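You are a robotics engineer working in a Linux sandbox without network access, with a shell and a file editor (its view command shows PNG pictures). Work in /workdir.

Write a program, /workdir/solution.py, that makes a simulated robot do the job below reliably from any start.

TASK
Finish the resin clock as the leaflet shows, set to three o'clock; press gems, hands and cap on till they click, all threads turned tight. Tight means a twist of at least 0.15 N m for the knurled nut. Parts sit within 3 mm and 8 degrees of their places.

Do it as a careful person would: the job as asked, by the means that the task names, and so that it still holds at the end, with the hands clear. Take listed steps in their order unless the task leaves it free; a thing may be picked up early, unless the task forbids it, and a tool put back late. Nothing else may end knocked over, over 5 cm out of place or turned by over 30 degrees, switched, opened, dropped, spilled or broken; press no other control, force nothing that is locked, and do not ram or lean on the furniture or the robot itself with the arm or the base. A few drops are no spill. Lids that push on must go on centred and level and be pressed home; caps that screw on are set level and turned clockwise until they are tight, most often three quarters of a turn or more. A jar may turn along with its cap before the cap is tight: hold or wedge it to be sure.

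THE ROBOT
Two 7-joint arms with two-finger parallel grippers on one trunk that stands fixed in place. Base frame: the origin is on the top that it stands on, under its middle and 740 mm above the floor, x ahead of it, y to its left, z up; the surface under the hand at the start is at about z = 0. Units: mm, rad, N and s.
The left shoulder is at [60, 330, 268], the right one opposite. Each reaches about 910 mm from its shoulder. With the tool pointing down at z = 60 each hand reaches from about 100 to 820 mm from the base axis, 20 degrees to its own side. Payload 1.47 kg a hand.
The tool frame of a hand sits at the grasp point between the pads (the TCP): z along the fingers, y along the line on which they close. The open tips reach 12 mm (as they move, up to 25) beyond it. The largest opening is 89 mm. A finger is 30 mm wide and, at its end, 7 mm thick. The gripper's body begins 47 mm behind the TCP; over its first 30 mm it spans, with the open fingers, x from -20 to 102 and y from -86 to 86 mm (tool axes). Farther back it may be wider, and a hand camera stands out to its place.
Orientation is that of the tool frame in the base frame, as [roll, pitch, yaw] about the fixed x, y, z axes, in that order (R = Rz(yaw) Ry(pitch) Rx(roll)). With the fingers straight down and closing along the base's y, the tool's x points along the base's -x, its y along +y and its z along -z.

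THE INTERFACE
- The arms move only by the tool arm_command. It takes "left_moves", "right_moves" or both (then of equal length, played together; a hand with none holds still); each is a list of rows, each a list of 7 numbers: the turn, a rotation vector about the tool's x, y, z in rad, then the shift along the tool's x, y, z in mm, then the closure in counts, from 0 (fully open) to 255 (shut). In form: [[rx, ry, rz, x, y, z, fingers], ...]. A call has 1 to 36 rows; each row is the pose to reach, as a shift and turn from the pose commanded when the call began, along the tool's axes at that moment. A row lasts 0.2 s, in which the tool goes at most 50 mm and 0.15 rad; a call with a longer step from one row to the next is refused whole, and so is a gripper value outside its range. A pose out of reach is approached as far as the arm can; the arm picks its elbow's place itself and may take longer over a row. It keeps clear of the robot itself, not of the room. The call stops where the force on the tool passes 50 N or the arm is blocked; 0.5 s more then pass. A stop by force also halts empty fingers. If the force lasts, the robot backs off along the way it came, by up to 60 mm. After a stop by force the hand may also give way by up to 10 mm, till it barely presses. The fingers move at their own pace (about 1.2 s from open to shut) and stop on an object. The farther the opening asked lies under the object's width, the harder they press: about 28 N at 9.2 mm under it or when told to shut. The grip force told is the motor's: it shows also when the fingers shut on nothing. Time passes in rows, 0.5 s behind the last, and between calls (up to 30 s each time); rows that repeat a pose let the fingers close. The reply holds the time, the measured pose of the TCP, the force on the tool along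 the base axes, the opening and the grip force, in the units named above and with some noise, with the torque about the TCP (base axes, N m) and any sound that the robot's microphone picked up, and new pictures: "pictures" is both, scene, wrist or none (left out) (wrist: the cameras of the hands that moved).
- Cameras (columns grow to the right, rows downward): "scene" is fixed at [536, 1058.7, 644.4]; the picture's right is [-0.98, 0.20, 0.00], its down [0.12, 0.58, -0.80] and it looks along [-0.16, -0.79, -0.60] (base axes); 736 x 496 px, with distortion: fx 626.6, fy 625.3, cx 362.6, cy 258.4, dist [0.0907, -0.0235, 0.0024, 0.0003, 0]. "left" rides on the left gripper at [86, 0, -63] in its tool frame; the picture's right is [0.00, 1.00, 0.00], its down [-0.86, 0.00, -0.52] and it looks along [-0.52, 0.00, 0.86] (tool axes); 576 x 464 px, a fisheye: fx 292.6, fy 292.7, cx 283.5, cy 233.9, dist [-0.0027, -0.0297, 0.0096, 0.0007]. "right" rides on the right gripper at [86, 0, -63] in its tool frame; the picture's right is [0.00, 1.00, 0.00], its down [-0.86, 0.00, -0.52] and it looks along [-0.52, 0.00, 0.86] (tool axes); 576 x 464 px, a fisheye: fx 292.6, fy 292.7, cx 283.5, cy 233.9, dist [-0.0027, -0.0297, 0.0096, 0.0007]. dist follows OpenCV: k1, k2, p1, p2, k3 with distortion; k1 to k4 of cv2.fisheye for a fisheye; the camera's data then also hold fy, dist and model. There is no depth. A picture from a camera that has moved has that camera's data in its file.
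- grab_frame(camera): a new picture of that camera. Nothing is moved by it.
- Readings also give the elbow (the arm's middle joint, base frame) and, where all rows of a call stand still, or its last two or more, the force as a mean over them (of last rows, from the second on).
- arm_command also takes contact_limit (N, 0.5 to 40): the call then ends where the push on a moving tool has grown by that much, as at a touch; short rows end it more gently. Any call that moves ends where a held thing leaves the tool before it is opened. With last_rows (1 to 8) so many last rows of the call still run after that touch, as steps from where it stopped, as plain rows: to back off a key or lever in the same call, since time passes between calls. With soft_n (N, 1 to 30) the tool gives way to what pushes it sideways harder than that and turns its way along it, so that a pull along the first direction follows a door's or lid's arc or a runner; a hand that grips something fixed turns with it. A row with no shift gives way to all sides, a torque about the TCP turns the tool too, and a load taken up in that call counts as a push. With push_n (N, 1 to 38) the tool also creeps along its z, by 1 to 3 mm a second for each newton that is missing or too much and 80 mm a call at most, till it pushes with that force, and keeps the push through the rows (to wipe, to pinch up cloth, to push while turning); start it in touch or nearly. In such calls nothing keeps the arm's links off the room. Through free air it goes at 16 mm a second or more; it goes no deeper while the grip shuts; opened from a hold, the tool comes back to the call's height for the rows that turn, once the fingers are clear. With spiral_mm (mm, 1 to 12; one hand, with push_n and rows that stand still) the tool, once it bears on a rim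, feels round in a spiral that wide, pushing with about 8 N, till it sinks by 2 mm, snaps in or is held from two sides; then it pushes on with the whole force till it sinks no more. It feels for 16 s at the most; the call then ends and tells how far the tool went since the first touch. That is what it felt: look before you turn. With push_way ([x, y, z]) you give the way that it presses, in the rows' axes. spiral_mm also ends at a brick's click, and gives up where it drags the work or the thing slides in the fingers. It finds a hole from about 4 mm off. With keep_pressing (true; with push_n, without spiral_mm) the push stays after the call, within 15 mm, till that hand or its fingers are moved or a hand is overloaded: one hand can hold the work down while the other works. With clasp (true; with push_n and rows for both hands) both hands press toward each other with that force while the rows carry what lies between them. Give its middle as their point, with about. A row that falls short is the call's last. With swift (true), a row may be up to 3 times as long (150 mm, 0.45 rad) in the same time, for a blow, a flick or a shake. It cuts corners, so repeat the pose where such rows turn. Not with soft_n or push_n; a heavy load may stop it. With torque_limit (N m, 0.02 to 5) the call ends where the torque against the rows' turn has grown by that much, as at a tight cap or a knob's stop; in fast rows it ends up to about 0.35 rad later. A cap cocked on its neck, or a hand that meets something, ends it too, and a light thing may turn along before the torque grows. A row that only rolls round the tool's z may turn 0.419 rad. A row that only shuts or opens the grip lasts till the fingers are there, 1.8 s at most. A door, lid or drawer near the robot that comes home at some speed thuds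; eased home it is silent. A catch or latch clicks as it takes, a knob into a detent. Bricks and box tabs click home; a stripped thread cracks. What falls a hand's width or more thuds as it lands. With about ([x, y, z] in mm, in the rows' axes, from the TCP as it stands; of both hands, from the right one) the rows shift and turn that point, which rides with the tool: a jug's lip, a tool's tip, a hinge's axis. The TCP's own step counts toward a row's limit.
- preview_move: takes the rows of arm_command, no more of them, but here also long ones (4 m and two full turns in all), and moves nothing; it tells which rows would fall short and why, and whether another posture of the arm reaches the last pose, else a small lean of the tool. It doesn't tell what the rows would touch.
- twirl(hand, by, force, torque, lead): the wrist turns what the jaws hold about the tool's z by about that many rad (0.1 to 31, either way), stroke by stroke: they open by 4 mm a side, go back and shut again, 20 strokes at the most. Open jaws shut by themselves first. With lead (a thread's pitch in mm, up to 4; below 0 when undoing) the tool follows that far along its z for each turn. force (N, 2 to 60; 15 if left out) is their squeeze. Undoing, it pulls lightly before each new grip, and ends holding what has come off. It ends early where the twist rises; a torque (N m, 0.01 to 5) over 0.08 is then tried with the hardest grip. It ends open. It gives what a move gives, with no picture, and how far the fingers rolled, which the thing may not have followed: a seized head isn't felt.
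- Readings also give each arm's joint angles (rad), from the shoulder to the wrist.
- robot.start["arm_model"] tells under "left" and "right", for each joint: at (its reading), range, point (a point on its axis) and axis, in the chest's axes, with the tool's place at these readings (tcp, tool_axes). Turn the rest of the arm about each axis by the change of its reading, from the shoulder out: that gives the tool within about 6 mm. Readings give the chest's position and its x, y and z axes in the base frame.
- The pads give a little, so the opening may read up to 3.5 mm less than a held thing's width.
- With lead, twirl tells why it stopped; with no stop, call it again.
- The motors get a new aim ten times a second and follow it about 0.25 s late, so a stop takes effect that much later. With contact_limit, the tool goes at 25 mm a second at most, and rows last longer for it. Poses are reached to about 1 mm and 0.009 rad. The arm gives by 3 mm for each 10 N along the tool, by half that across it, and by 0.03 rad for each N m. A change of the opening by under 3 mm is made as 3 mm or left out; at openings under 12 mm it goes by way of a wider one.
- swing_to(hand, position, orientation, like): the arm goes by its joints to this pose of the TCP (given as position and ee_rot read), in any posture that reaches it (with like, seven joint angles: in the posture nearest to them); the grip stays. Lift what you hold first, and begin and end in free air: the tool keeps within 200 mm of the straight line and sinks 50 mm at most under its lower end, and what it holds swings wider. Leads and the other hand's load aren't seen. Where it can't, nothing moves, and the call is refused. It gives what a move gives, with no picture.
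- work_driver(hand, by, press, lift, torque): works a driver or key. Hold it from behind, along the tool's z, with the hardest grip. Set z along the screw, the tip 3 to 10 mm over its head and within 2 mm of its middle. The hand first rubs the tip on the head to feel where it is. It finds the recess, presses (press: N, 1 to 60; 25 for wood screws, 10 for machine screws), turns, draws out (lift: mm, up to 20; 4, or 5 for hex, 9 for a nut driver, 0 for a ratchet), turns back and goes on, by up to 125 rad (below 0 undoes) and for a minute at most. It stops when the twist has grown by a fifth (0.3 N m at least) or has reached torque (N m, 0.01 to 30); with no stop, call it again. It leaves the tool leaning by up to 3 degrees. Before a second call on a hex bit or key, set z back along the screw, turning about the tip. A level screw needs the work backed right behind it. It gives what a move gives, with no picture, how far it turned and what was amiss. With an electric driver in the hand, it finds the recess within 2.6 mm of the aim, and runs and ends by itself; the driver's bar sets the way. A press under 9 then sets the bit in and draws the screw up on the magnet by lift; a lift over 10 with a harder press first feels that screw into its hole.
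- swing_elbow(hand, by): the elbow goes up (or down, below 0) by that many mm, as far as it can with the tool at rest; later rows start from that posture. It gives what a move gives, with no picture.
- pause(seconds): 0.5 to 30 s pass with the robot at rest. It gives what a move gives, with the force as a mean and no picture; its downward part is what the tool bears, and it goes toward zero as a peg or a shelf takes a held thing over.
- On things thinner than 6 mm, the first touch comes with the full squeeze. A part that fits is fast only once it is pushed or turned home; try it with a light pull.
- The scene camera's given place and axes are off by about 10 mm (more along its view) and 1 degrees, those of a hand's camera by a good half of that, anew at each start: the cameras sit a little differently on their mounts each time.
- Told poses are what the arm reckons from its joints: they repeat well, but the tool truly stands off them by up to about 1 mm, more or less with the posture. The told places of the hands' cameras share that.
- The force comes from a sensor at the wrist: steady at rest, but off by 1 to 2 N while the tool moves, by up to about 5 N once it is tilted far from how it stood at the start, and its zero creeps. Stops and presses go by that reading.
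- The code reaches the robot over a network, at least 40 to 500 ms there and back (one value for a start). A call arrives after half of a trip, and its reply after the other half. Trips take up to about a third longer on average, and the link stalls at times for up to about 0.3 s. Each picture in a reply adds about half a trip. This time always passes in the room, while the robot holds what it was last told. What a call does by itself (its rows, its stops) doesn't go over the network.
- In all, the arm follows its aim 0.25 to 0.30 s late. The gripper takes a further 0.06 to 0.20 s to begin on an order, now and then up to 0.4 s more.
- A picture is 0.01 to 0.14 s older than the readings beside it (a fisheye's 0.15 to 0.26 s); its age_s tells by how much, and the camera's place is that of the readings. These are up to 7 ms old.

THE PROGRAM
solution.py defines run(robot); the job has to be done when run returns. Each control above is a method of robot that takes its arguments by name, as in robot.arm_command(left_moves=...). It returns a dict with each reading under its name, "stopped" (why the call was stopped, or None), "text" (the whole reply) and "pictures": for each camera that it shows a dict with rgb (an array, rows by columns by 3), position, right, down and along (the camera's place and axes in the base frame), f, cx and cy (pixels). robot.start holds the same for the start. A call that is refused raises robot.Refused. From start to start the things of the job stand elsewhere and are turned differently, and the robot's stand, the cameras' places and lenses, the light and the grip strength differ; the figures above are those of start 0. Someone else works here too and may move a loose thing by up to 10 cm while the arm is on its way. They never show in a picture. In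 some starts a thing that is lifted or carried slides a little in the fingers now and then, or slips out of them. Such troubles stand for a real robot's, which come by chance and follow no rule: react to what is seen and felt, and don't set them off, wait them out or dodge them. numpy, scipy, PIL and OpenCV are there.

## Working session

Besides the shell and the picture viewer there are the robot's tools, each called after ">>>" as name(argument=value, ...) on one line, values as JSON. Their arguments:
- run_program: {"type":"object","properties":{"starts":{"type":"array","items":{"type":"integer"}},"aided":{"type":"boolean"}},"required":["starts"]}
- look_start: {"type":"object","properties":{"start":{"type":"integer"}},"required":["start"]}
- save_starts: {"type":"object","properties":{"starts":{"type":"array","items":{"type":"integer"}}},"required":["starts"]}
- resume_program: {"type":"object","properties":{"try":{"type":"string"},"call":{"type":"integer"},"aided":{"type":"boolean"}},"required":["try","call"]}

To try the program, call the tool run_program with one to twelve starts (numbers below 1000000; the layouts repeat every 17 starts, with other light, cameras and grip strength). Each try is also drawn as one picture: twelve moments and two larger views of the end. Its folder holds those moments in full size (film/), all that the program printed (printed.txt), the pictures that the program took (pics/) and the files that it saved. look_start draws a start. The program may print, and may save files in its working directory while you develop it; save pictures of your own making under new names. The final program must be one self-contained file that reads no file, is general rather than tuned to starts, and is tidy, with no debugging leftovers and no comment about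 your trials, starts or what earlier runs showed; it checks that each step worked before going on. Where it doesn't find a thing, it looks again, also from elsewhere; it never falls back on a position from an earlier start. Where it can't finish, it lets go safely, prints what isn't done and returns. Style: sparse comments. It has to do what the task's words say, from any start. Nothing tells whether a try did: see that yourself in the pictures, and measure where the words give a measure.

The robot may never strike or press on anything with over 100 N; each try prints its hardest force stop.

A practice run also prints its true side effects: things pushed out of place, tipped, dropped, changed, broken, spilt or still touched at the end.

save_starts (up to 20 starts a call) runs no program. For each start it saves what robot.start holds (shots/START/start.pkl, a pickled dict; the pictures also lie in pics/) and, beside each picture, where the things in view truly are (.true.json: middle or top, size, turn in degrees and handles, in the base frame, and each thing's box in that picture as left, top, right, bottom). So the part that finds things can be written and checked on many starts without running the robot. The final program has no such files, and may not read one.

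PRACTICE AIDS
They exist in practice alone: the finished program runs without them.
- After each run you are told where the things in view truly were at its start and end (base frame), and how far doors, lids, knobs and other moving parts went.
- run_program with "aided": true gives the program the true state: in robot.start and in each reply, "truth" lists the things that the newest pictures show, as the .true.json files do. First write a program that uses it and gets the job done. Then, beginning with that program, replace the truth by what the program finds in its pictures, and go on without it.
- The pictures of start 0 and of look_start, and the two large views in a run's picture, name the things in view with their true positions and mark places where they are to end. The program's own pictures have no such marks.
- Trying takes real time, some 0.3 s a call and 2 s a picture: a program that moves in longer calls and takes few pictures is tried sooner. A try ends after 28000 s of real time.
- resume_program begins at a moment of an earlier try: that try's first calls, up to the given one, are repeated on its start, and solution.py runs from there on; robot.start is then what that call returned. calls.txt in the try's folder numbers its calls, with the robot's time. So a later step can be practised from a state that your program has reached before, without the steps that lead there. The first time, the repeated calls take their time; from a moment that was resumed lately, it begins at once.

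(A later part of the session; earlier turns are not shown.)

```bash
cd /workdir; cat src/g_job.py
```

```text
class Step:
    """A part's place on the clock: the height of its foot when seated and when it first meets its seat."""

    def __init__(self, kind, seat, entry, hour=None, straddle=None):
        self.kind, self.seat, self.entry, self.hour, self.straddle = kind, seat, entry, hour, straddle
        self.is_gem, self.snaps = kind in GEMS.values(), straddle is not None
        self.name = f'{kind.name} at {hour}' if hour else kind.name

    def part(self, dial):
        place = dial.holes()[self.hour % 12] if self.is_gem else dial.centre
        return Part(self.kind, *place[:2], dial.toward(self.hour or 12), 0.0, self.seat)


HOURS = {'black': (12, 3, 6, 9), 'red': (1, 2), 'orange': (4, 5), 'purple': (10, 11), 'green': (7, 8)}
STEPS = [Step(GEMS[colour], DIAL_Z - 8, DIAL_Z, hour, SHUT) for colour, hours in HOURS.items() for hour in hours] + [
    Step(ROSETTE, DIAL_Z, SPINDLE_TOP), Step(NUT, 44.5, SPINDLE_TOP), Step(HOUR_HAND, 51, SPINDLE_TOP, 3, 10),
    Step(MINUTE_HAND, 61, SPINDLE_TOP, 12, 9), Step(CAP, 70, SPINDLE_TOP, None, SHUT)]


class Job(Handler):
    def seatings(self, arm, step, middle, turned, lean):
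        """Poses that hold a load in its place on the clock, and how good each is."""
        goal = step.part(self.dials[arm])
        held = bearing((tool(0, lean) @ turned)[:, 0])
        yaws = goal.yaw - held + around(1 if step.kind.bladed else 8 if step.kind is ROSETTE else 24)
        poses = [(goal.middle - tool(yaw, lean) @ middle, tool(yaw, lean)) for yaw in yaws]
        room = self.room.clearance(arm, poses, step.kind.width + 12)[1]
        scores = np.minimum(room, 30) - [5 * abs(arm.twist(tip, yaw)) for (tip, _), yaw in zip(poses, yaws)]
        return poses, np.where(room > 3, scores, -np.inf)

    def candidate(self, kind, tried):
        """The likeliest part of a kind; places that were tried before count against it."""
        for thorough, overdue in ((False, 6), (True, 10)):
            if len(tried) == overdue or not any(part.kind is kind for part in self.room.parts):
                self.survey(thorough)
        parts = [part for part in self.room.parts if part.kind is kind]
        if not parts:
            raise Trouble(f'the {kind.name} was not found')
        return max(parts, key=lambda part: part.match - 0.15 * sum(apart(place, part.middle) < 20 for place in tried))

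    def fetch(self, step, part, attempt):
        """One move toward holding a part upright for a step; returns the arm once it does."""
        goal, stuck = step.part(self.room.dial).middle, []
        for arm in self.arms:
            if arm is not self.arms[0] and apart(arm.shoulder, part.middle) > 760:
                continue
            self.use(arm, part.middle, goal)
            view = self.look_closely(arm, part.middle)
            if view is None:
                continue
            place, part = part.middle, self.examine(arm, part, view)
            if part is None:
                return self.search(arm, place)
            if part.kind is not step.kind:
                return None
            stuck.append(arm)
            self.straighten(arm)
            if part.spin:
                if self.topple(arm, part, attempt):
                    return None
                continue
            if attempt % 3 == 2 and len(self.failed_on(part)) > 1 and self.drag(arm, part, attempt):
                return None
            turnable = part.tilt and not part.propped and attempt % 5 < 4
            grip = (turnable and self.choose(arm, turning_grips(part), attempt)
                    or self.choose(arm, plain_grips(part), attempt))
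            if grip:
                break
        else:
            for arm in stuck[::-1]:
                self.use(arm, part.middle, goal)
                if self.drag(arm, part, attempt):
                    break
            return self.failures.clear()
        if not self.take(arm, grip):
            return self.recover(arm) if arm.load else None
        return arm if grip.seats else self.set_down(arm)

    def find_hole(self, arm, hour, R):
        """Where a hole is now, since the dial has play on its stand."""
        expected = self.dials[arm].holes()[hour % 12]
        if self.go(arm, at_height(expected + 30 * heading(split(R)[0]), 75), R):
            view = arm.look()
            spots = view.hit(dark_spots(view, expected, 20), DIAL_Z)
            if len(spots) and apart(spots, expected).min() < 8:
                return spots[apart(spots, expected).argmin()]
        return expected

    def insert(self, arm, step, tip, R):
        """Lowers the load into its seat and tells whether it went in."""
        above = tip + (step.entry - step.seat + 4) * UP
        if not (self.go(arm, above + 8 * UP, R) and arm.holds()):
            return False
        arm.settle(above, R, 0.5)
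        caught, down = tip[2] + min(5, step.entry - step.seat - 2), (R.T @ -UP).tolist()
        # A hand can't be turned once it has clicked, so it is pressed home only after a look.
        force = 6 if step.kind.bladed else 10
        for _ in range(3):
            self.touch(arm, at_height(arm.tip, tip[2] - 3), R)
            rim = arm.tip[2]
            for options in ({}, {'spiral_mm': 4}):
                if arm.tip[2] > caught and not self.rig.clicked:
                    arm.stay(3, push_n=force, push_way=down, **options)
            if self.rig.clicked or not caught < arm.tip[2] < rim - 1.5:
                break
        if step.snaps and not step.kind.bladed and arm.tip[2] < caught and not self.rig.clicked:
            arm.stay(5, push_n=14, push_way=down)
        return self.rig.clicked or arm.tip[2] < caught

    def inspect(self, arm, step):
        """The part as it is seen to sit on the clock, or None if it isn't there."""
        goal, views = step.part(self.dials[arm]), []
        turns = np.radians(np.arange(-40, 41)) if len(step.kind.yaws) > 1 else [0]
        for _ in range(3):
            views += filter(None, [self.look_at(arm, goal.middle, 70, views)])
            patches = [Patch(view, goal.middle, step.kind) for view in views]
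            if patches:
                centred = max((polish(goal.shifted(0, 0, a), patches, ()) for a in turns), key=lambda part: part.score)
                part = polish(centred, patches, (1.5, 0.7, 0.3))
                if np.mean([patch.match(part) for patch in patches]) > 0.25 and apart(part.middle, goal.middle) < 6:
                    return part.shifted(0, 0, centred.yaw - part.yaw)
        return None

    def align(self, arm, step, part, error):
        """Turns a part that sits on the spindle back by its error; a hand is led where its blade is widest."""
        if step.kind.bladed:
            reach, half = step.kind.blade[1]
            width, closed, z, angles = 2 * half, 2 * half + 1, step.seat - 9, around(2)
        else:
            reach, width, closed, z, angles = 0, step.kind.width, SHUT, step.seat + 1.5, around(8) + np.pi / 8
        arm.opening, spoke = width + 14, reach * heading(part.yaw)
        poses = [(at_height(part.middle + spoke, SPINDLE_TOP + 15), tool(part.yaw + angle)) for angle in angles]
        scores = np.minimum(self.room.clearance(arm, poses, arm.opening)[1], 20) - [
            5 * abs(arm.twist(tip, split(R)[0])) for tip, R in poses]
        i = self.go_best(arm, poses, scores)
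        if i is None:
            return
        tip, R = at_height(poses[i][0], z), poses[i][1]
        arm.settle(*poses[i])
        if self.touch(arm, tip, R) < 3:
            arm.grip(closed)
            arcs = [turn(-s * error * UP) for s in np.linspace(0.25, 1, 4)]
            poses = [(tip - spoke + arc @ spoke, arc @ R) for arc in arcs]
            if arm.follow(poses, contact_limit=10):
                arm.settle(*poses[-1], 0.5)
        arm.grip(width + 14)
        arm.lift(SPINDLE_TOP + 15, step=8)

    def press(self, arm, step, place):
        """Presses on a part with the fingertips, harder and harder, till it clicks."""
        top, yaw = at_height(place, step.seat + step.kind.height), split(arm.R)[0]
        above = at_height(top, max(top[2] + 12, step.entry + 6))
        poses = [(above, tool(yaw + angle)) for angle in around(8)]
        arm.opening = step.straddle
        scores = np.minimum(self.room.clearance(arm, poses, 10)[1], 20) - 5 * np.abs(wrap(around(8)))
        if self.go_best(arm, poses, scores) is None:
            return
        R = tool(split(arm.R)[0])
        arm.settle(above, R, 0.9 if step.straddle == SHUT else 0.6)
        self.touch(arm, top - 3 * UP, R)
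        for force in (14, 22, 30, 38):
            if not self.rig.clicked:
                arm.stay(5, push_n=force)
        for _ in range(6):
            if not self.rig.clicked and not self.rig.reply['stopped'] and norm(arm.read('wrist_force')) < 45:
                arm.move(arm.tip - UP, arm.R)
        arm.move(at_height(arm.tip, top[2] + 8), R, step=4)
        self.let_go(arm, 30)

    def upside_down(self, arm, step, place):
        """Feels for the top of the nut; upside down, it slides past the start of the thread."""
        top, R = step.seat + NUT.height, tool(split(arm.R)[0])
        arm.opening = 14
        if not self.go(arm, at_height(place, SPINDLE_TOP + 10), R):
            return False
        arm.settle(at_height(place, SPINDLE_TOP + 3), R)
        self.touch(arm, at_height(place, top - 7), R)
        felt = arm.tip[2]
        arm.lift(SPINDLE_TOP + 10, step=8)
        return felt < top - 2

    def take_off(self, arm, place):
        """Takes an upside-down nut off the spindle and sets it down to be turned over."""
        grip = Grip(Part(NUT, *place[:2], 0.0, np.pi, DIAL_Z + ROSETTE.height), split(arm.R)[0], 0.0, 0.0)
        arm.grip(grip.opening)
        self.touch(arm, grip.tip, grip.R)
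        arm.seize(grip, grip.part.middle)
        arm.lift(SPINDLE_TOP + 15, step=5)
        return self.set_down(arm)

    def tighten(self, arm, step, place):
        """Turns the nut down till it is tight, with the fingertips clear of the rosette."""
        arm.opening, turns = NUT.width + 12, 0
        if not self.go(arm, at_height(place, SPINDLE_TOP + 10), tool(split(arm.R)[0])):
            return False
        for _ in range(12):
            arm.opening = NUT.width + 12
            arm.stay()
            arm.settle(at_height(place, max(step.seat + 2.5 - 0.75 * turns, 43.7)), tool(split(arm.R)[0]))
            reply = self.rig.call('twirl', hand=arm.side, by=2 * np.pi, torque=0.25, lead=0.75)
            turns += reply['fingers rolled'] / (2 * np.pi)
            if 'rose to the torque' in reply['text'] and arm.gap > NUT.width:
                break
        else:
            turns = None
        self.let_go(arm, NUT.width + 12)
        return turns is not None

    def mount(self, arm, step):
        """Puts the load in its place and makes it fast; tells whether that worked."""
        load, goal = arm.load, step.part(self.dials[arm])
        self.straighten(arm)
        poses, scores = self.seatings(arm, step, load.middle, load.turn, load.grip.lean)
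        index = next(self.room.ranked(arm, poses, scores), None)
        self.rig.clicked = False
        for _ in range(0 if index is None else 2):
            tip, R = poses[index]
            if step.is_gem:
                tip = tip + (self.find_hole(arm, step.hour, R) - goal.middle) * [1, 1, 0]
            if arm.holds() and self.insert(arm, step, tip, R):
                break
            if not arm.holds():
                if step.is_gem or apart(arm.tip, goal.middle) > 60:
                    return self.recover(arm)
                self.let_go(arm, step.kind.width + 12)
                return self.finish(arm, step, goal.middle)
            arm.lift(tip[2] + step.entry - step.seat + 12, step=5)
        else:
            if index is None and arm is self.arms[0]:
                self.arms.reverse()
            return self.set_down(arm)
        place = arm.tip + arm.R @ load.middle
        self.let_go(arm, max(step.kind.width + 12, arm.gap))
        return self.finish(arm, step, place)

    def finish(self, arm, step, place):
        """Checks a part that has been let go of, turns it and makes it fast as needed."""
        goal = step.part(self.dials[arm])
        for attempt in range(7):
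            part = self.inspect(arm, step)
            error = wrap(part.yaw - goal.yaw, np.pi / 4 if step.kind is ROSETTE else 2 * np.pi) if part else 0
            if step.snaps and self.rig.clicked:
                if abs(error) > np.radians(9):
                    break
                return True
            if part is None or step.is_gem and attempt == 3:
                return self.search(arm, place)
            if abs(error) > np.radians(2.5 + 0.5 * attempt):
                self.align(arm, step, part, error)
            elif step.snaps:
                self.press(arm, step, part.middle if attempt else (place + part.middle) / 2)
            elif step.kind is NUT and attempt == 0 and self.upside_down(arm, step, place):
                return self.take_off(arm, place)
            elif step.kind is ROSETTE or self.tighten(arm, step, place):
                return True
        raise Trouble(f'the {step.name} is on but not fast or not straight')

    def effort(self, arm, step):
        """How awkward the place of a step is for an arm."""
        reach = apart(arm.shoulder, step.part(self.room.dial).middle)
        return 4 * max(235 - reach, 0) + max(reach - 600, 0) + 60 * self.rig.arms.index(arm)

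    def work(self, todo):
        self.start()
        while todo:
            step, tried = todo[0], []
            self.arms.sort(key=lambda arm: self.effort(arm, step))
            self.failures.clear()
            for attempt in range(18):
                part = self.candidate(step.kind, tried)
                tried.append(part.middle)
                arm = self.fetch(step, part, attempt)
                if arm and self.mount(arm, step):
                    break
            else:
                raise Trouble(f'the {step.name} would not go on')
            self.room.mounted.append(todo.pop(0).part(self.room.dial))

    def withdraw(self):
        """Lowers what is still held onto what lies below, lets go and lifts the hands clear."""
        for arm in self.rig.arms:
            with contextlib.suppress(self.rig.robot.Refused):
                if arm.holds():
                    arm.move(at_height(arm.tip, 0), arm.R, step=4, contact_limit=4)
                    self.let_go(arm, arm.gap + 10)
                arm.lift(200)


def run(robot):
    job, todo = Job(Rig(robot)), list(STEPS)
    try:
        job.work(todo)
    except Exception as trouble:
        print(f'Stopped: {trouble}. Not done: {", ".join(step.name for step in todo)}.')
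    job.withdraw()
```

```bash
cd /workdir; cat src/a_base.py
```

```text
"""Finishes the resin clock as its leaflet shows. Units: mm, rad, N."""
import contextlib
import copy
import itertools
import re
from collections import namedtuple

import cv2
import numpy as np
from scipy import ndimage
from scipy.optimize import least_squares
from scipy.spatial import ConvexHull
from scipy.spatial.distance import cdist
from scipy.spatial.transform import Rotation

UP = np.array([0.0, 0.0, 1.0])
TOOL_DOWN = np.diag([-1.0, 1.0, -1.0])
SIDE = {'left': 1, 'right': -1}
SHOULDER = {'left': np.array([60.0, 330.0, 0.0]), 'right': np.array([60.0, -330.0, 0.0])}
SHOULDER_Z, UPPER_ARM, FOREARM = 268.0, 298.0, 360.0
CAMERA = np.array([86.0, 0.0, -88.0])  # in the tool's axes, from between the fingertips
TIP = 25.0  # from the TCP to the fingertips
OPEN, SHUT = 89.0, 0.0
CARRY, HOVER = 110.0, 55.0
RIGHTS_ITSELF = 0.5  # a tilt from which a squat part falls onto its foot

DIAL_Z, DIAL_R, HOLE_R = 32.0, 118.0, 95.0
PLATE_Z, HOLDER_Z, SPINDLE_TOP = 20.0, 15.0, 76.0
IN_DIAL, IN_HOLDER = 25.0, 6.0  # the foot of a gem that stands loose in a hole


class Trouble(Exception):
    pass


def norm(v):
    return np.linalg.norm(v, axis=-1)


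def unit(v):
    return v / norm(v)[..., None]


def apart(a, b):
    return norm(np.asarray(a)[..., :2] - np.asarray(b)[..., :2])


def wrap(angle, period=2 * np.pi):
    return (angle + period / 2) % period - period / 2


def ramp(x, low, high):
    return np.clip((x - low) / (high - low), 0, 1)


def turn(vector):
    return cv2.Rodrigues(np.asarray(vector, float))[0]


def heading(angle):
    return np.array([np.cos(angle), np.sin(angle), 0.0])


def bearing(v):
    return float(np.arctan2(v[1], v[0]))


def at_height(p, z):
    return np.array([p[0], p[1], z], float)


def around(count):
    return np.arange(count) * 2 * np.pi / count


def attitude(yaw, tilt=0.0, spin=0.0):
    """Turned to yaw, tipped so that the top leans toward yaw, then spun about its own axis."""
    return turn(UP * yaw) @ turn([0, tilt, 0]) @ turn(UP * spin)


def tool(yaw, lean=0.0):
    """Fingers down with the camera looking toward yaw; a positive lean takes the camera higher."""
    return attitude(yaw, lean) @ TOOL_DOWN


def split(R):
    """Yaw and remaining tilt (a rotation vector) of a tool orientation."""
    _, _, z, w = Rotation.from_matrix(R @ TOOL_DOWN).as_quat()
    yaw = wrap(2 * np.arctan2(z, w))
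    return yaw, Rotation.from_matrix(tool(yaw).T @ R).as_rotvec()


class Frame:
    """A place on the table with axes as on the leaflet: right, up (toward yaw) and height."""

    def __init__(self, x, y, yaw):
        self.centre, self.yaw = np.array([x, y, 0.0]), yaw
        self.axes = np.array([heading(yaw - np.pi / 2), heading(yaw), UP])

    def local(self, points):
        return (points - self.centre) @ self.axes.T

    def point(self, right, up, z):
        return self.centre + np.stack(np.broadcast_arrays(right, up, z), -1) @ self.axes

    def toward(self, hour):
        return self.yaw - hour * np.pi / 6

    def holes(self):
        return self.point(HOLE_R * np.sin(around(12)), HOLE_R * np.cos(around(12)), DIAL_Z)


class View:
    """A picture with its camera; mount is a correction (shift, turn) in the camera's axes."""

    def __init__(self, picture, mount=None, balance=1.0, gap=OPEN):
        self.picture, self.rgb, self.balance, self.gap = picture, picture['rgb'], balance, gap
        u, _, vt = np.linalg.svd(np.array([picture['right'], picture['down'], picture['along']], float).T)
        self.R, self.p = u @ vt, np.array(picture['position'], float)
        if mount is not None:
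            self.p, self.R = self.p + self.R @ mount[:3], self.R @ turn(mount[3:])
        self.focal = np.array([picture['f'], picture['fy']])
        self.centre = np.array([picture['cx'], picture['cy']])
        self.k = np.array(picture['dist'], float)
        self.fisheye = picture['model'] == 'fisheye'
        self.blank = np.zeros(self.rgb.shape[:2], np.uint8)

    def without(self, pieces, margin):
        """The same view with small convex pieces blanked out."""
        view = copy.copy(self)
        view.blank = self.blank.copy()
        for piece in pieces:
            if np.any((piece - self.p) @ self.R[:, 2] > 0):
                corners = cv2.convexHull(np.int32(self.project(piece).round()))
                cv2.fillConvexPoly(view.blank, corners, 1)
                rim = 2 * margin * self.focal[0] / norm(piece.mean(0) - self.p)
                cv2.polylines(view.blank, [corners], True, 1, int(1 + rim))
        return view

    def stretch(self, angle):
        s = angle * angle
        return 1 + s * (self.k[0] + s * (self.k[1] + s * (self.k[2] + s * self.k[3])))

    def project(self, points):
        q = (np.asarray(points, float) - self.p) @ self.R
        r = np.hypot(q[..., 0], q[..., 1]) + 1e-9
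        angle = np.minimum(np.arctan2(r, q[..., 2]), 1.45)
        if self.fisheye:
            spread = angle * self.stretch(angle)
        else:
            t = np.tan(np.minimum(angle, 1.0))
            spread = t * (1 + self.k[0] * t ** 2 + self.k[1] * t ** 4)
        return self.centre + self.focal * q[..., :2] * (spread / r)[..., None]

    def hit(self, pixels, z):
        q = (np.asarray(pixels, float) - self.centre) / self.focal
        angle = r = norm(q) + 1e-9
        for _ in range(10):
            angle = r / self.stretch(angle)
        ray = np.concatenate([q * (np.sin(angle) / r)[..., None], np.cos(angle)[..., None]], -1) @ self.R.T
        return self.p + ray * ((z - self.p[2]) / np.minimum(ray[..., 2], -1e-3))[..., None]

    def sample(self, points, image=None):
        where = self.project(points).astype(np.float32)
        return cv2.remap(self.rgb if image is None else image, where[..., 0], where[..., 1], cv2.INTER_LINEAR)

    def shows(self, points):
        """Whether points are in the picture, clear of the lens's rim and of the gripper."""
        pixels = self.project(points)
        size = np.array(self.rgb.shape[1::-1])
        column, row = np.moveaxis(np.clip(pixels.round().astype(int), 0, size - 1), -1, 0)
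        inside = np.all((pixels > 2) & (pixels < size - 3), -1) & (self.blank[row, column] == 0)
        if not self.fisheye:
            return inside
        u, v = np.moveaxis((pixels - self.centre) / self.focal, -1, 0)
        past_fingers = (v < 0.09 + 0.08 * ramp(self.gap, 50, OPEN)) | (np.abs(u) < 0.0038 * self.gap - 0.05)
        return inside & (np.hypot(u, v) < 0.97) & (v < 0.6) & past_fingers


class Load(namedtuple('Load', 'kind middle turn gap grip')):
    """A held part; its middle and turn are in the tool's axes."""

    def blade(self):
        spheres = self.kind.spheres[1:]
        return np.c_[self.middle + (spheres[:, :3] - self.kind.middle * UP) @ self.turn.T, spheres[:, 3]]


class Arm:
    """One arm; poses are (tip, R), with the tip between the fingertips."""

    def __init__(self, rig, side):
        self.rig, self.side, self.shoulder = rig, side, SHOULDER[side]
        self.opening, self.load = OPEN, None
        self.mount, self.balance = None, 1.0

    def read(self, name):
        return np.array(self.rig.reply[f'{self.side}_{name}'], float)

    @property
    def R(self):
        return Rotation.from_euler('xyz', self.read('ee_rot')).as_matrix()

    @property
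    def tip(self):
        return self.read('position') + self.R[:, 2] * TIP

    @property
    def gap(self):
        return float(self.read('finger_gap'))

    def holds(self):
        return self.load is not None and self.gap > 0.6 * self.load.gap and 'left the tool' not in self.rig.reply['text']

    def counts(self):
        return 255 if self.opening <= SHUT else float(np.clip((89.3 - self.opening) / 0.35, 0, 255))

    def twist(self, tip, yaw):
        """The last joint's share of a yaw, zero in the middle of its range."""
        return wrap(yaw - bearing(tip - self.shoulder) - np.pi)

    def wrist(self, tip, R):
        """Where the last joint but one stands, off the tool's axis toward the shoulder."""
        on_axis = tip - 272 * R[:, 2]
        inward = at_height(self.shoulder, SHOULDER_Z) - on_axis
        return on_axis + 76 * unit(inward - (inward @ R[:, 2]) * R[:, 2])

    def elbow(self, tip, R):
        """Where the elbow stands for a pose when it is as high as it can be."""
        root = at_height(self.shoulder, SHOULDER_Z)
        reach = self.wrist(tip, R) - root
        span = norm(reach)
        cosine = (UPPER_ARM ** 2 + span ** 2 - FOREARM ** 2) / (2 * UPPER_ARM * span)
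        rise = np.arcsin(reach[2] / span) + np.arccos(np.clip(cosine, -1, 1))
        return root + UPPER_ARM * (np.cos(rise) * heading(bearing(reach)) + np.sin(rise) * UP)

    def span(self, tip, R):
        return norm(self.wrist(tip, R) - at_height(self.shoulder, SHOULDER_Z))

    def strain(self, tip, R):
        """A penalty for poses near the ends of the arm's range."""
        sideways = abs(R[:, 2] @ heading(bearing(tip - self.shoulder) + np.pi / 2))
        return (max(self.span(tip, R) - 610, 0) + 0.5 * max(200 - apart(tip - 272 * R[:, 2], self.shoulder), 0)
                + 30 * max(abs(self.twist(tip, split(R)[0])) - 2.5, 0) + 120 * max(sideways - 0.3, 0))

    def wound(self):
        """Whether the upper arm or the forearm has rolled far out of the arm's plane."""
        return np.abs(self.read('joint angles')[[2, 4]]).max() > 1.0

    def unwinding(self, bend=0.0):
        """Joint angles in small steps to a plain posture with the fingers down; the elbow bends more on the way."""
        side, twist = SIDE[self.side], np.clip(self.twist(self.tip, split(self.R)[0]), -2.5, 2.5)
        now = self.read('joint angles')
        plain = [-side * bearing(self.tip - self.shoulder), -0.33, 0, 2.27, 0, 1.2, side * twist]
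        postures = np.linspace(now, plain, int(np.abs(plain - now).max() / 0.35) + 2)
        postures[:, 3] += bend * np.sin(np.linspace(0, np.pi, len(postures)))
        return postures[1:]

    def pose_at(self, angles):
        model = self.rig.robot.start['arm_model'][self.side]
        p, R = np.array(model['tcp']), np.array(model['tool_axes']).T
        for change, point, axis in list(zip(angles - model['at'], model['point'], model['axis']))[::-1]:
            joint = turn(change * np.array(axis))
            p, R = point + joint @ (p - point), joint @ R
        return p + SHOULDER_Z * UP + TIP * R[:, 2], R

    def swing(self, postures):
        """Goes through postures by the joints, as far as there is a way."""
        with contextlib.suppress(self.rig.robot.Refused):
            for angles in postures:
                tip, R = self.pose_at(angles)
                self.rig.call('swing_to', hand=self.side, position=(tip - TIP * R[:, 2]).tolist(),
                              orientation=Rotation.from_matrix(R).as_euler('xyz').tolist(), like=angles.tolist())

    def spheres(self, pose=None):
        """Spheres that wrap the arm's links as they stand, or as they would for a pose."""
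        tip, R = pose or (self.tip, self.R)
        out = bearing(tip - self.shoulder) if pose else -SIDE[self.side] * self.read('joint angles')[0]
        root = at_height(self.shoulder, SHOULDER_Z)
        elbow = self.elbow(tip, R) if pose else self.read('elbow')
        joints = [root, root + 62 * heading(out + np.pi / 2), elbow, self.wrist(tip, R), tip]
        return np.array([[*p, 62] for a, b in zip(joints, joints[1:]) for p in np.linspace(a, b, 5)])

    def raise_elbow(self, slack=0.0):
        if norm(self.read('elbow') - self.elbow(self.tip, self.R)) > slack:
            self.rig.call('swing_elbow', hand=self.side, by=200)

    def route(self, stops, step=45.0):
        """Poses in small steps through the stops, turning the way the wrist has room for."""
        tip, (yaw, tilt) = self.tip, split(self.R)
        joint = SIDE[self.side] * self.read('joint angles')[6]
        twist = joint + wrap(self.twist(tip, yaw) - joint)
        poses = []
        for goal, R in stops:
            goal_yaw, goal_tilt = split(R)
            sweep = wrap(bearing(goal - self.shoulder) - bearing(tip - self.shoulder))
            change = wrap(goal_yaw - yaw)
            if abs(twist + change - sweep) > max(np.pi, abs(twist) + 0.15):
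                change -= 2 * np.pi * np.sign(twist + change - sweep)
            turning = abs(change) + norm(goal_tilt - tilt)
            count = int(np.ceil(max(1, (norm(goal - tip) + TIP * turning) / step, turning / 0.13)))
            for s in np.arange(1, count + 1) / count:
                poses.append((tip + s * (goal - tip), tool(yaw + s * change) @ turn(tilt + s * (goal_tilt - tilt))))
            tip, yaw, tilt, twist = goal, yaw + change, goal_tilt, twist + change - sweep
        return poses

    def rows(self, poses):
        p0, R0 = self.read('position'), self.R
        rows, spin = [], np.zeros(3)
        for tip, R in poses:
            short = Rotation.from_matrix(R0.T @ R).as_rotvec()
            full = 2 * np.pi * short / (norm(short) + 1e-9)
            spin = min(short, short - full, short + full, key=lambda v: norm(v - spin))
            rows.append([*spin.tolist(), *(R0.T @ (tip - R[:, 2] * TIP - p0)).tolist(), self.counts()])
        return rows

    def reaches(self, poses):
        """Whether the arm could follow the poses, but for a slight miss of the first; nothing moves."""
        sparse = poses[::-1][::len(poses) // 34 + 1][::-1]
        try:
            reply = self.rig.robot.preview_move(**{f'{self.side}_moves': self.rows(sparse)})
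        except self.rig.robot.Refused:
            return False
        slight = len(sparse) > 1 and re.search(r'row 1 \(row 1: the arm would meet[^;]*; short by [0-6]\.', reply['text'])
        return bool(slight) or 'fall short' not in reply['text']

    def command(self, rows, look=False, **options):
        reply = self.rig.call('arm_command', **{f'{self.side}_moves': rows},
                              pictures='wrist' if look else 'none', **options)
        return View(reply['pictures'][self.side], self.mount, self.balance, self.gap) if look else None

    def follow(self, poses, **options):
        """Runs the poses and tells whether the last one was reached without a stop."""
        count = 22 if options else 12
        for _ in range(len(poses) // count + 3):
            poses = self.route(poses[:1]) + poses[1:]
            self.command(self.rows(poses[:count]), **options)
            poses = poses[count:]
            if self.rig.reply['stopped'] or 'out of reach' in self.rig.reply['text']:
                return False
            if not poses:
                return True
            if not options:
                self.raise_elbow(100)
        return False

    def move(self, tip, R, step=45.0, **options):
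        return self.follow(self.route([(tip, R)], step), **options)

    def lift(self, height, step=45.0):
        if self.tip[2] < height:
            self.move(at_height(self.tip, height), self.R, step)

    def settle(self, tip, R, within=0.8):
        for _ in range(6):
            miss = tip - self.tip
            if norm(miss[:2]) < within and norm(miss) < 1.5 and np.linalg.norm(self.R - R) < 0.025:
                break
            self.move(tip - 0.4 * miss * (norm(miss) < 2.5), R, step=20)

    def stay(self, rows=1, **options):
        return self.command([[0.0] * 6 + [self.counts()]] * rows, **options)

    def grip(self, opening):
        self.opening = opening
        self.stay()

    def seize(self, grip, middle):
        self.grip(SHUT)
        self.load = Load(grip.part.kind, self.R.T @ (middle - self.tip) * [1, 0, 1], self.R.T @ grip.part.R, self.gap, grip)

    def look(self):
        return self.stay(look=True)


class Rig:
    def __init__(self, robot):
        self.robot, self.reply = robot, robot.start
        self.arms = [Arm(self, side) for side in SIDE]
        self.clicked, self.chance = False, np.random.default_rng(0)

    def call(self, name, **arguments):
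        self.reply = getattr(self.robot, name)(**arguments)
        self.clicked |= bool(re.search(r'heard.*(snap|click)', self.reply['text']))
        return self.reply
```

```bash
cd /workdir; for f in runs/063_start1103 runs/061_start1101 runs/058_start605; do echo == $f; grep -B12 -A3 "force on the tool passed" $f/log.txt | cut -c1-230 | head -40; done
```

```text
== runs/063_start1103
  . #626 1427 l   [347.2 120.2  55. ] F [0.2 0.1 1.1] g 27.9
  . #627 1428 l   [347.  120.5  85.2] F [-0.2 -0.2  0.7] g 27.9
  > finish #627 l hour hand at 3 [347.2 120.3  56.6]
    > inspect #627 l hour hand at 3
      . #628 1430 l   [346.7 120.7 125.4] F [ 0.1 -0.4  0.8] g 27.9
      . #629 1431 l  {'pictures': 'wrist'} [346.7 120.7 125.3] F [ 0.1 -0.1  0.7] g 27.9
    < inspect <hour hand [347.6 121.   55.5] yaw 226 tilt 0 fl 51 m 0.00 s 0 mg 0> [1433s]
       truth [('pink rosette', [346.0, 120.0, 36.0], 0.0, 0), ('knurled nut', [346.0, 120.0, 44.0], -119.0, 0), ('hour hand', [330.0, 103.0, 57.0], -135.0, 0)]
    > press #629 l hour hand at 3 [347.4 120.6  56.1]
      . #630 1433 l   [347.5 120.2  81.6] F [-0.1  0.4  0.5] g 9.9
      . #631 1437 l  {'contact_limit': 4.0} [348.  120.1  61.5] F [ 0.  -0.4  1.5] g 9.9 TOUCH
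      . #632 1439 l  {'push_n': 14} [348.3 119.8  61.2] F [-3.9  2.5 14.1] g 10.5
      . #633 1440 l  {'push_n': 22} [348.1 119.5  60.1] F [-0.5 -1.7  5. ] g 9.9 heard: snap stopped in row 5 (left hand): the force on the tool passed its limit at 80 N (the readings are from after the stop); the commanded pose i
      . #634 1442 l   [347.5 120.2  66.2] F [ 0.2 -0.2  0.5] g 9.9
      . #635 1443 l   [347.3 120.3  67.2] F [-0.1 -0.1  0.9] g 30.1
      . #636 1444 l   [347.2 120.2  96.7] F [ 0.1 -0.4  0.7] g 30.1
== runs/061_start1101
  < find_hole [443.3 282.8  32. ] [1430s]
  > insert #591 l green gem at 8 [443.1 282.8  34.8] 
    . #592 1260 l   [443.9 283.4  55.4] F [-1.1 -0.1 -0.7] g 17.9 q [-1.9  0.3  1.9  2.7 -0.7  0.4  0.6] e74
    . #593 1261 l   [443.3 282.3  46.5] F [-0.8  0.2 -0.8] g 17.9 q [-1.8  0.2  1.9  2.7 -0.6  0.4  0.6] e63
    . #594 1262 l   [443.1 282.1  46.6] F [-0.8  0.1 -0.8] g 17.9 q [-1.8  0.2  1.9  2.7 -0.6  0.4  0.6] e63
    . #595 1263 l   [443.1 282.1  46.6] F [-0.8  0.1 -0.7] g 17.9 q [-1.8  0.2  1.9  2.7 -0.6  0.4  0.6] e63
    . #596 1264 l   [442.8 283.3  46.5] F [-0.8  0.2 -0.6] g 17.9 q [-1.8  0.2  1.9  2.7 -0.6  0.4  0.6] e66
    . #597 1265 l   [443.1 283.9  47.6] F [-0.7  0.2 -0.6] g 17.9 q [-1.8  0.2  1.9  2.7 -0.6  0.4  0.6] e65
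    . #598 1266 l   [443.3 282.5  46.3] F [-0.8  0.2 -0.6] g 17.9 q [-1.8  0.2  1.9  2.7 -0.6  0.4  0.6] e63
    . #599 1267 l  {'pictures': 'wrist'} [443.2 282.3  46.4] F [-0.7  0.1 -0.6] g 17.9 q [-1.8  0.2  1.9  2.7 -0.6  0.4  0.6] e63
    ! held [('green gem', array([-0.7,  0.3,  2. ]), -1.0, 0)]
    . #600 1270 l  {'contact_limit': 4.0} [443.6 283.1  36.4] F [-1.6  0.3  0.6] g 17.9 q [-1.7  0.1  1.8  2.7 -0.5  0.3  0.5] TOUCH
    . #601 1271 l  {'push_n': 14} [443.8 282.4  34.8] F [-1.   0.   0.6] g 17.9 q [-1.7  0.1  1.7  2.7 -0.5  0.3  0.5] stopped in row 3 (left hand): the force on the tool passed its limit at 56 N (the readings are from after the s
  < insert True [1446s]
  . #602 1272 l   [443.8 282.5  34.7] F [-0.7  0.1 -0.7] g 29.7 q [-1.7  0.1  1.7  2.7 -0.5  0.3  0.5] heard: snap
  . #603 1274 l   [438.3 282.4  64.2] F [-0.9  0.3 -0.9] g 29.7 q [-1.9  0.3  2.   2.7 -0.7  0.5  0.6] e88
== runs/058_start605
    < align None [1600s]
    > inspect #756 r hour hand at 3
      . #757 1886 r   [ 374.4 -219.2  124.8] F [-0.4  0.3 -0.1] g 28.8 q [-0.5 -0.5  0.8  2.6  0.5  0.9  0.8] e112
      . #758 1887 r  {'pictures': 'wrist'} [ 374.3 -219.6  124.9] F [-0.1  0.3  0.1] g 28.8 q [-0.5 -0.5  0.8  2.6  0.5  0.9  0.8] e111
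    < inspect <hour hand [ 372.6 -217.1   55.5] yaw 316 tilt 0 fl 51 m 0.00 s 0 mg 0> [1602s]
       truth [('pink rosette', [374.0, -218.0, 36.0], 43.0, 0), ('knurled nut', [375.0, -219.0, 44.0], 123.0, 0), ('hour hand', [391.0, -236.0, 57.0], -45.0, 0)]
    > press #758 r hour hand at 3 [ 372.6 -217.1   55.5]
      . #759 1889 r   [ 372.3 -216.5   82. ] F [-0.3  0.6  0.6] g 9.6 q [-0.5 -0.4  0.9  2.7  0.5  0.8  0.8] e93
      . #760 1890 r   [ 373.4 -217.5   82.1] F [0.1 0.7 0.4] g 9.6 q [-0.5 -0.4  0.9  2.7  0.5  0.8  0.8] e94
      . #761 1891 r   [ 372.5 -216.8   82.2] F [0.  0.6 0.1] g 9.6 q [-0.5 -0.4  0.9  2.7  0.5  0.8  0.8] e93
      . #762 1896 r  {'contact_limit': 4.0} [ 373.  -217.9   61.5] F [-0.6  0.8  0.9] g 9.6 q [-0.6 -0.3  1.   2.7  0.4  0.7  0.8] e81 TOUCH
      . #763 1898 r  {'push_n': 14} [ 373.9 -217.1   61.1] F [-4.7 -0.8 14.1] g 10.3 q [-0.6 -0.3  1.   2.7  0.4  0.7  0.8] e81
      . #764 1899 r  {'push_n': 22} [ 374.  -217.1   60.7] F [0.2 0.1 0.3] g 10.0 q [-0.6 -0.3  1.   2.7  0.4  0.7  0.8] e80 heard: snap stopped in row 5 (right hand): the force on the tool passed its limit at 50 N (the readings a
      . #765 1901 r   [ 374.6 -216.8   68. ] F [-0.2  0.4  0.2] g 10.3 q [-0.6 -0.3  1.   2.7  0.4  0.7  0.8] e85
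      . #766 1903 r   [ 374.5 -216.8   67.9] F [ 0.   0.3 -0.2] g 30.4 q [-0.6 -0.3  1.   2.7  0.4  0.7  0.8] e85
      . #767 1904 r   [ 374.9 -216.7   97.8] F [0.  0.2 0.1] g 30.4 q [-0.5 -0.4  0.9  2.7  0.5  0.8  0.8] e102
```

```bash
cd /workdir; grep -H "passed its limit" runs/*/log.txt | sed -E 's/^runs\/([^\/]*)\/log.txt: *\. (#[0-9]+) [0-9]+ (l|r) +(\{[^}]*\})? *\[([^]]*)\].*limit at ([0-9]+) N.*/\1 \2 \4 [\5] \6 N/' | cut -c1-140 | tail -50; echo; grep -c "> press" runs/06[0-3]*/log.txt | awk -F: '{s+=$2} END {print s}'
```

```text
027_start13 #334  [ -10.7 -597.   286.7] 64 N
027_start13 #335  [ -42.7 -572.1  286.4] 80 N
034_start36 #832  [ 364.  -269.6   82.9] 50 N
036_start32 #619 {'push_n': 22} [347.1 120.2  60. ] 50 N
036_start38 #704 {'push_n': 22} [ 375.1 -147.5   58.8] 56 N
045_start49 #39  [ 294.4 -420.6  288.9] 60 N
045_start49 #40  [ 249.4 -468.9  289.9] 50 N
045_start49 #41  [ 179.6 -534.9  290.3] 50 N
045_start49 #48  [ -85.4 -651.7  289.4] 50 N
045_start49 #49  [-130.7 -629.   285.8] 82 N
045_start49 #109  [ 329.4 -422.7  264.3] 66 N
045_start49 #110  [ 348.2 -406.1  263.4] 62 N
045_start49 #113  [ 612.8 -112.4  220. ] 74 N
045_start49 #114  [ 595.5 -153.3  229.2] 53 N
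045_start49 #115  [ 579.4 -132.3  226.4] 54 N
045_start49 #140  [ 317.9 -400.9  282.2] 50 N
045_start49 #141  [ 280.9 -453.7  286.9] 50 N
045_start49 #142  [ 309.2 -432.4  289.3] 50 N
045_start49 #144  [ 114.8 -637.3  292.4] 50 N
045_start49 #146  [ -88.4 -671.6  285.8] 77 N
045_start49 #147  [ 101.8 -628.4  294.3] 76 N
045_start49 #156  [-137.4 -601.4  289.4] 64 N
045_start49 #157  [-134.7 -604.1  288.2] 63 N
045_start49 #158  [ 114.8 -609.9  287.8] 65 N
045_start49 #164  [-141.7 -597.7  288.9] 88 N
045_start49 #165  [-138.1 -602.7  286.5] 67 N
045_start49 #166  [ 118.  -610.6  288.7] 65 N
045_start49 #172  [-138.4 -594.9  286.6] 65 N
045_start49 #173  [-136.1 -597.6  286.4] 64 N
045_start49 #174  [ 113.9 -609.1  287.1] 65 N
045_start49 #180  [-143.2 -594.1  286. ] 83 N
045_start49 #181  [-139.2 -596.4  285.4] 64 N
045_start49 #182  [ 112.7 -609.   286.8] 65 N
045_start49 #188  [-139.3 -593.9  285.9] 64 N
045_start49 #189  [-136.6 -596.2  285.7] 62 N
045_start49 #190  [ 113.7 -608.6  286.2] 66 N
058_start605 #764 {'push_n': 22} [ 374.  -217.1   60.7] 50 N
061_start1101 #601 {'push_n': 14} [443.8 282.4  34.8] 56 N
063_start1103 #633 {'push_n': 22} [348.1 119.5  60.1] 80 N

272
```

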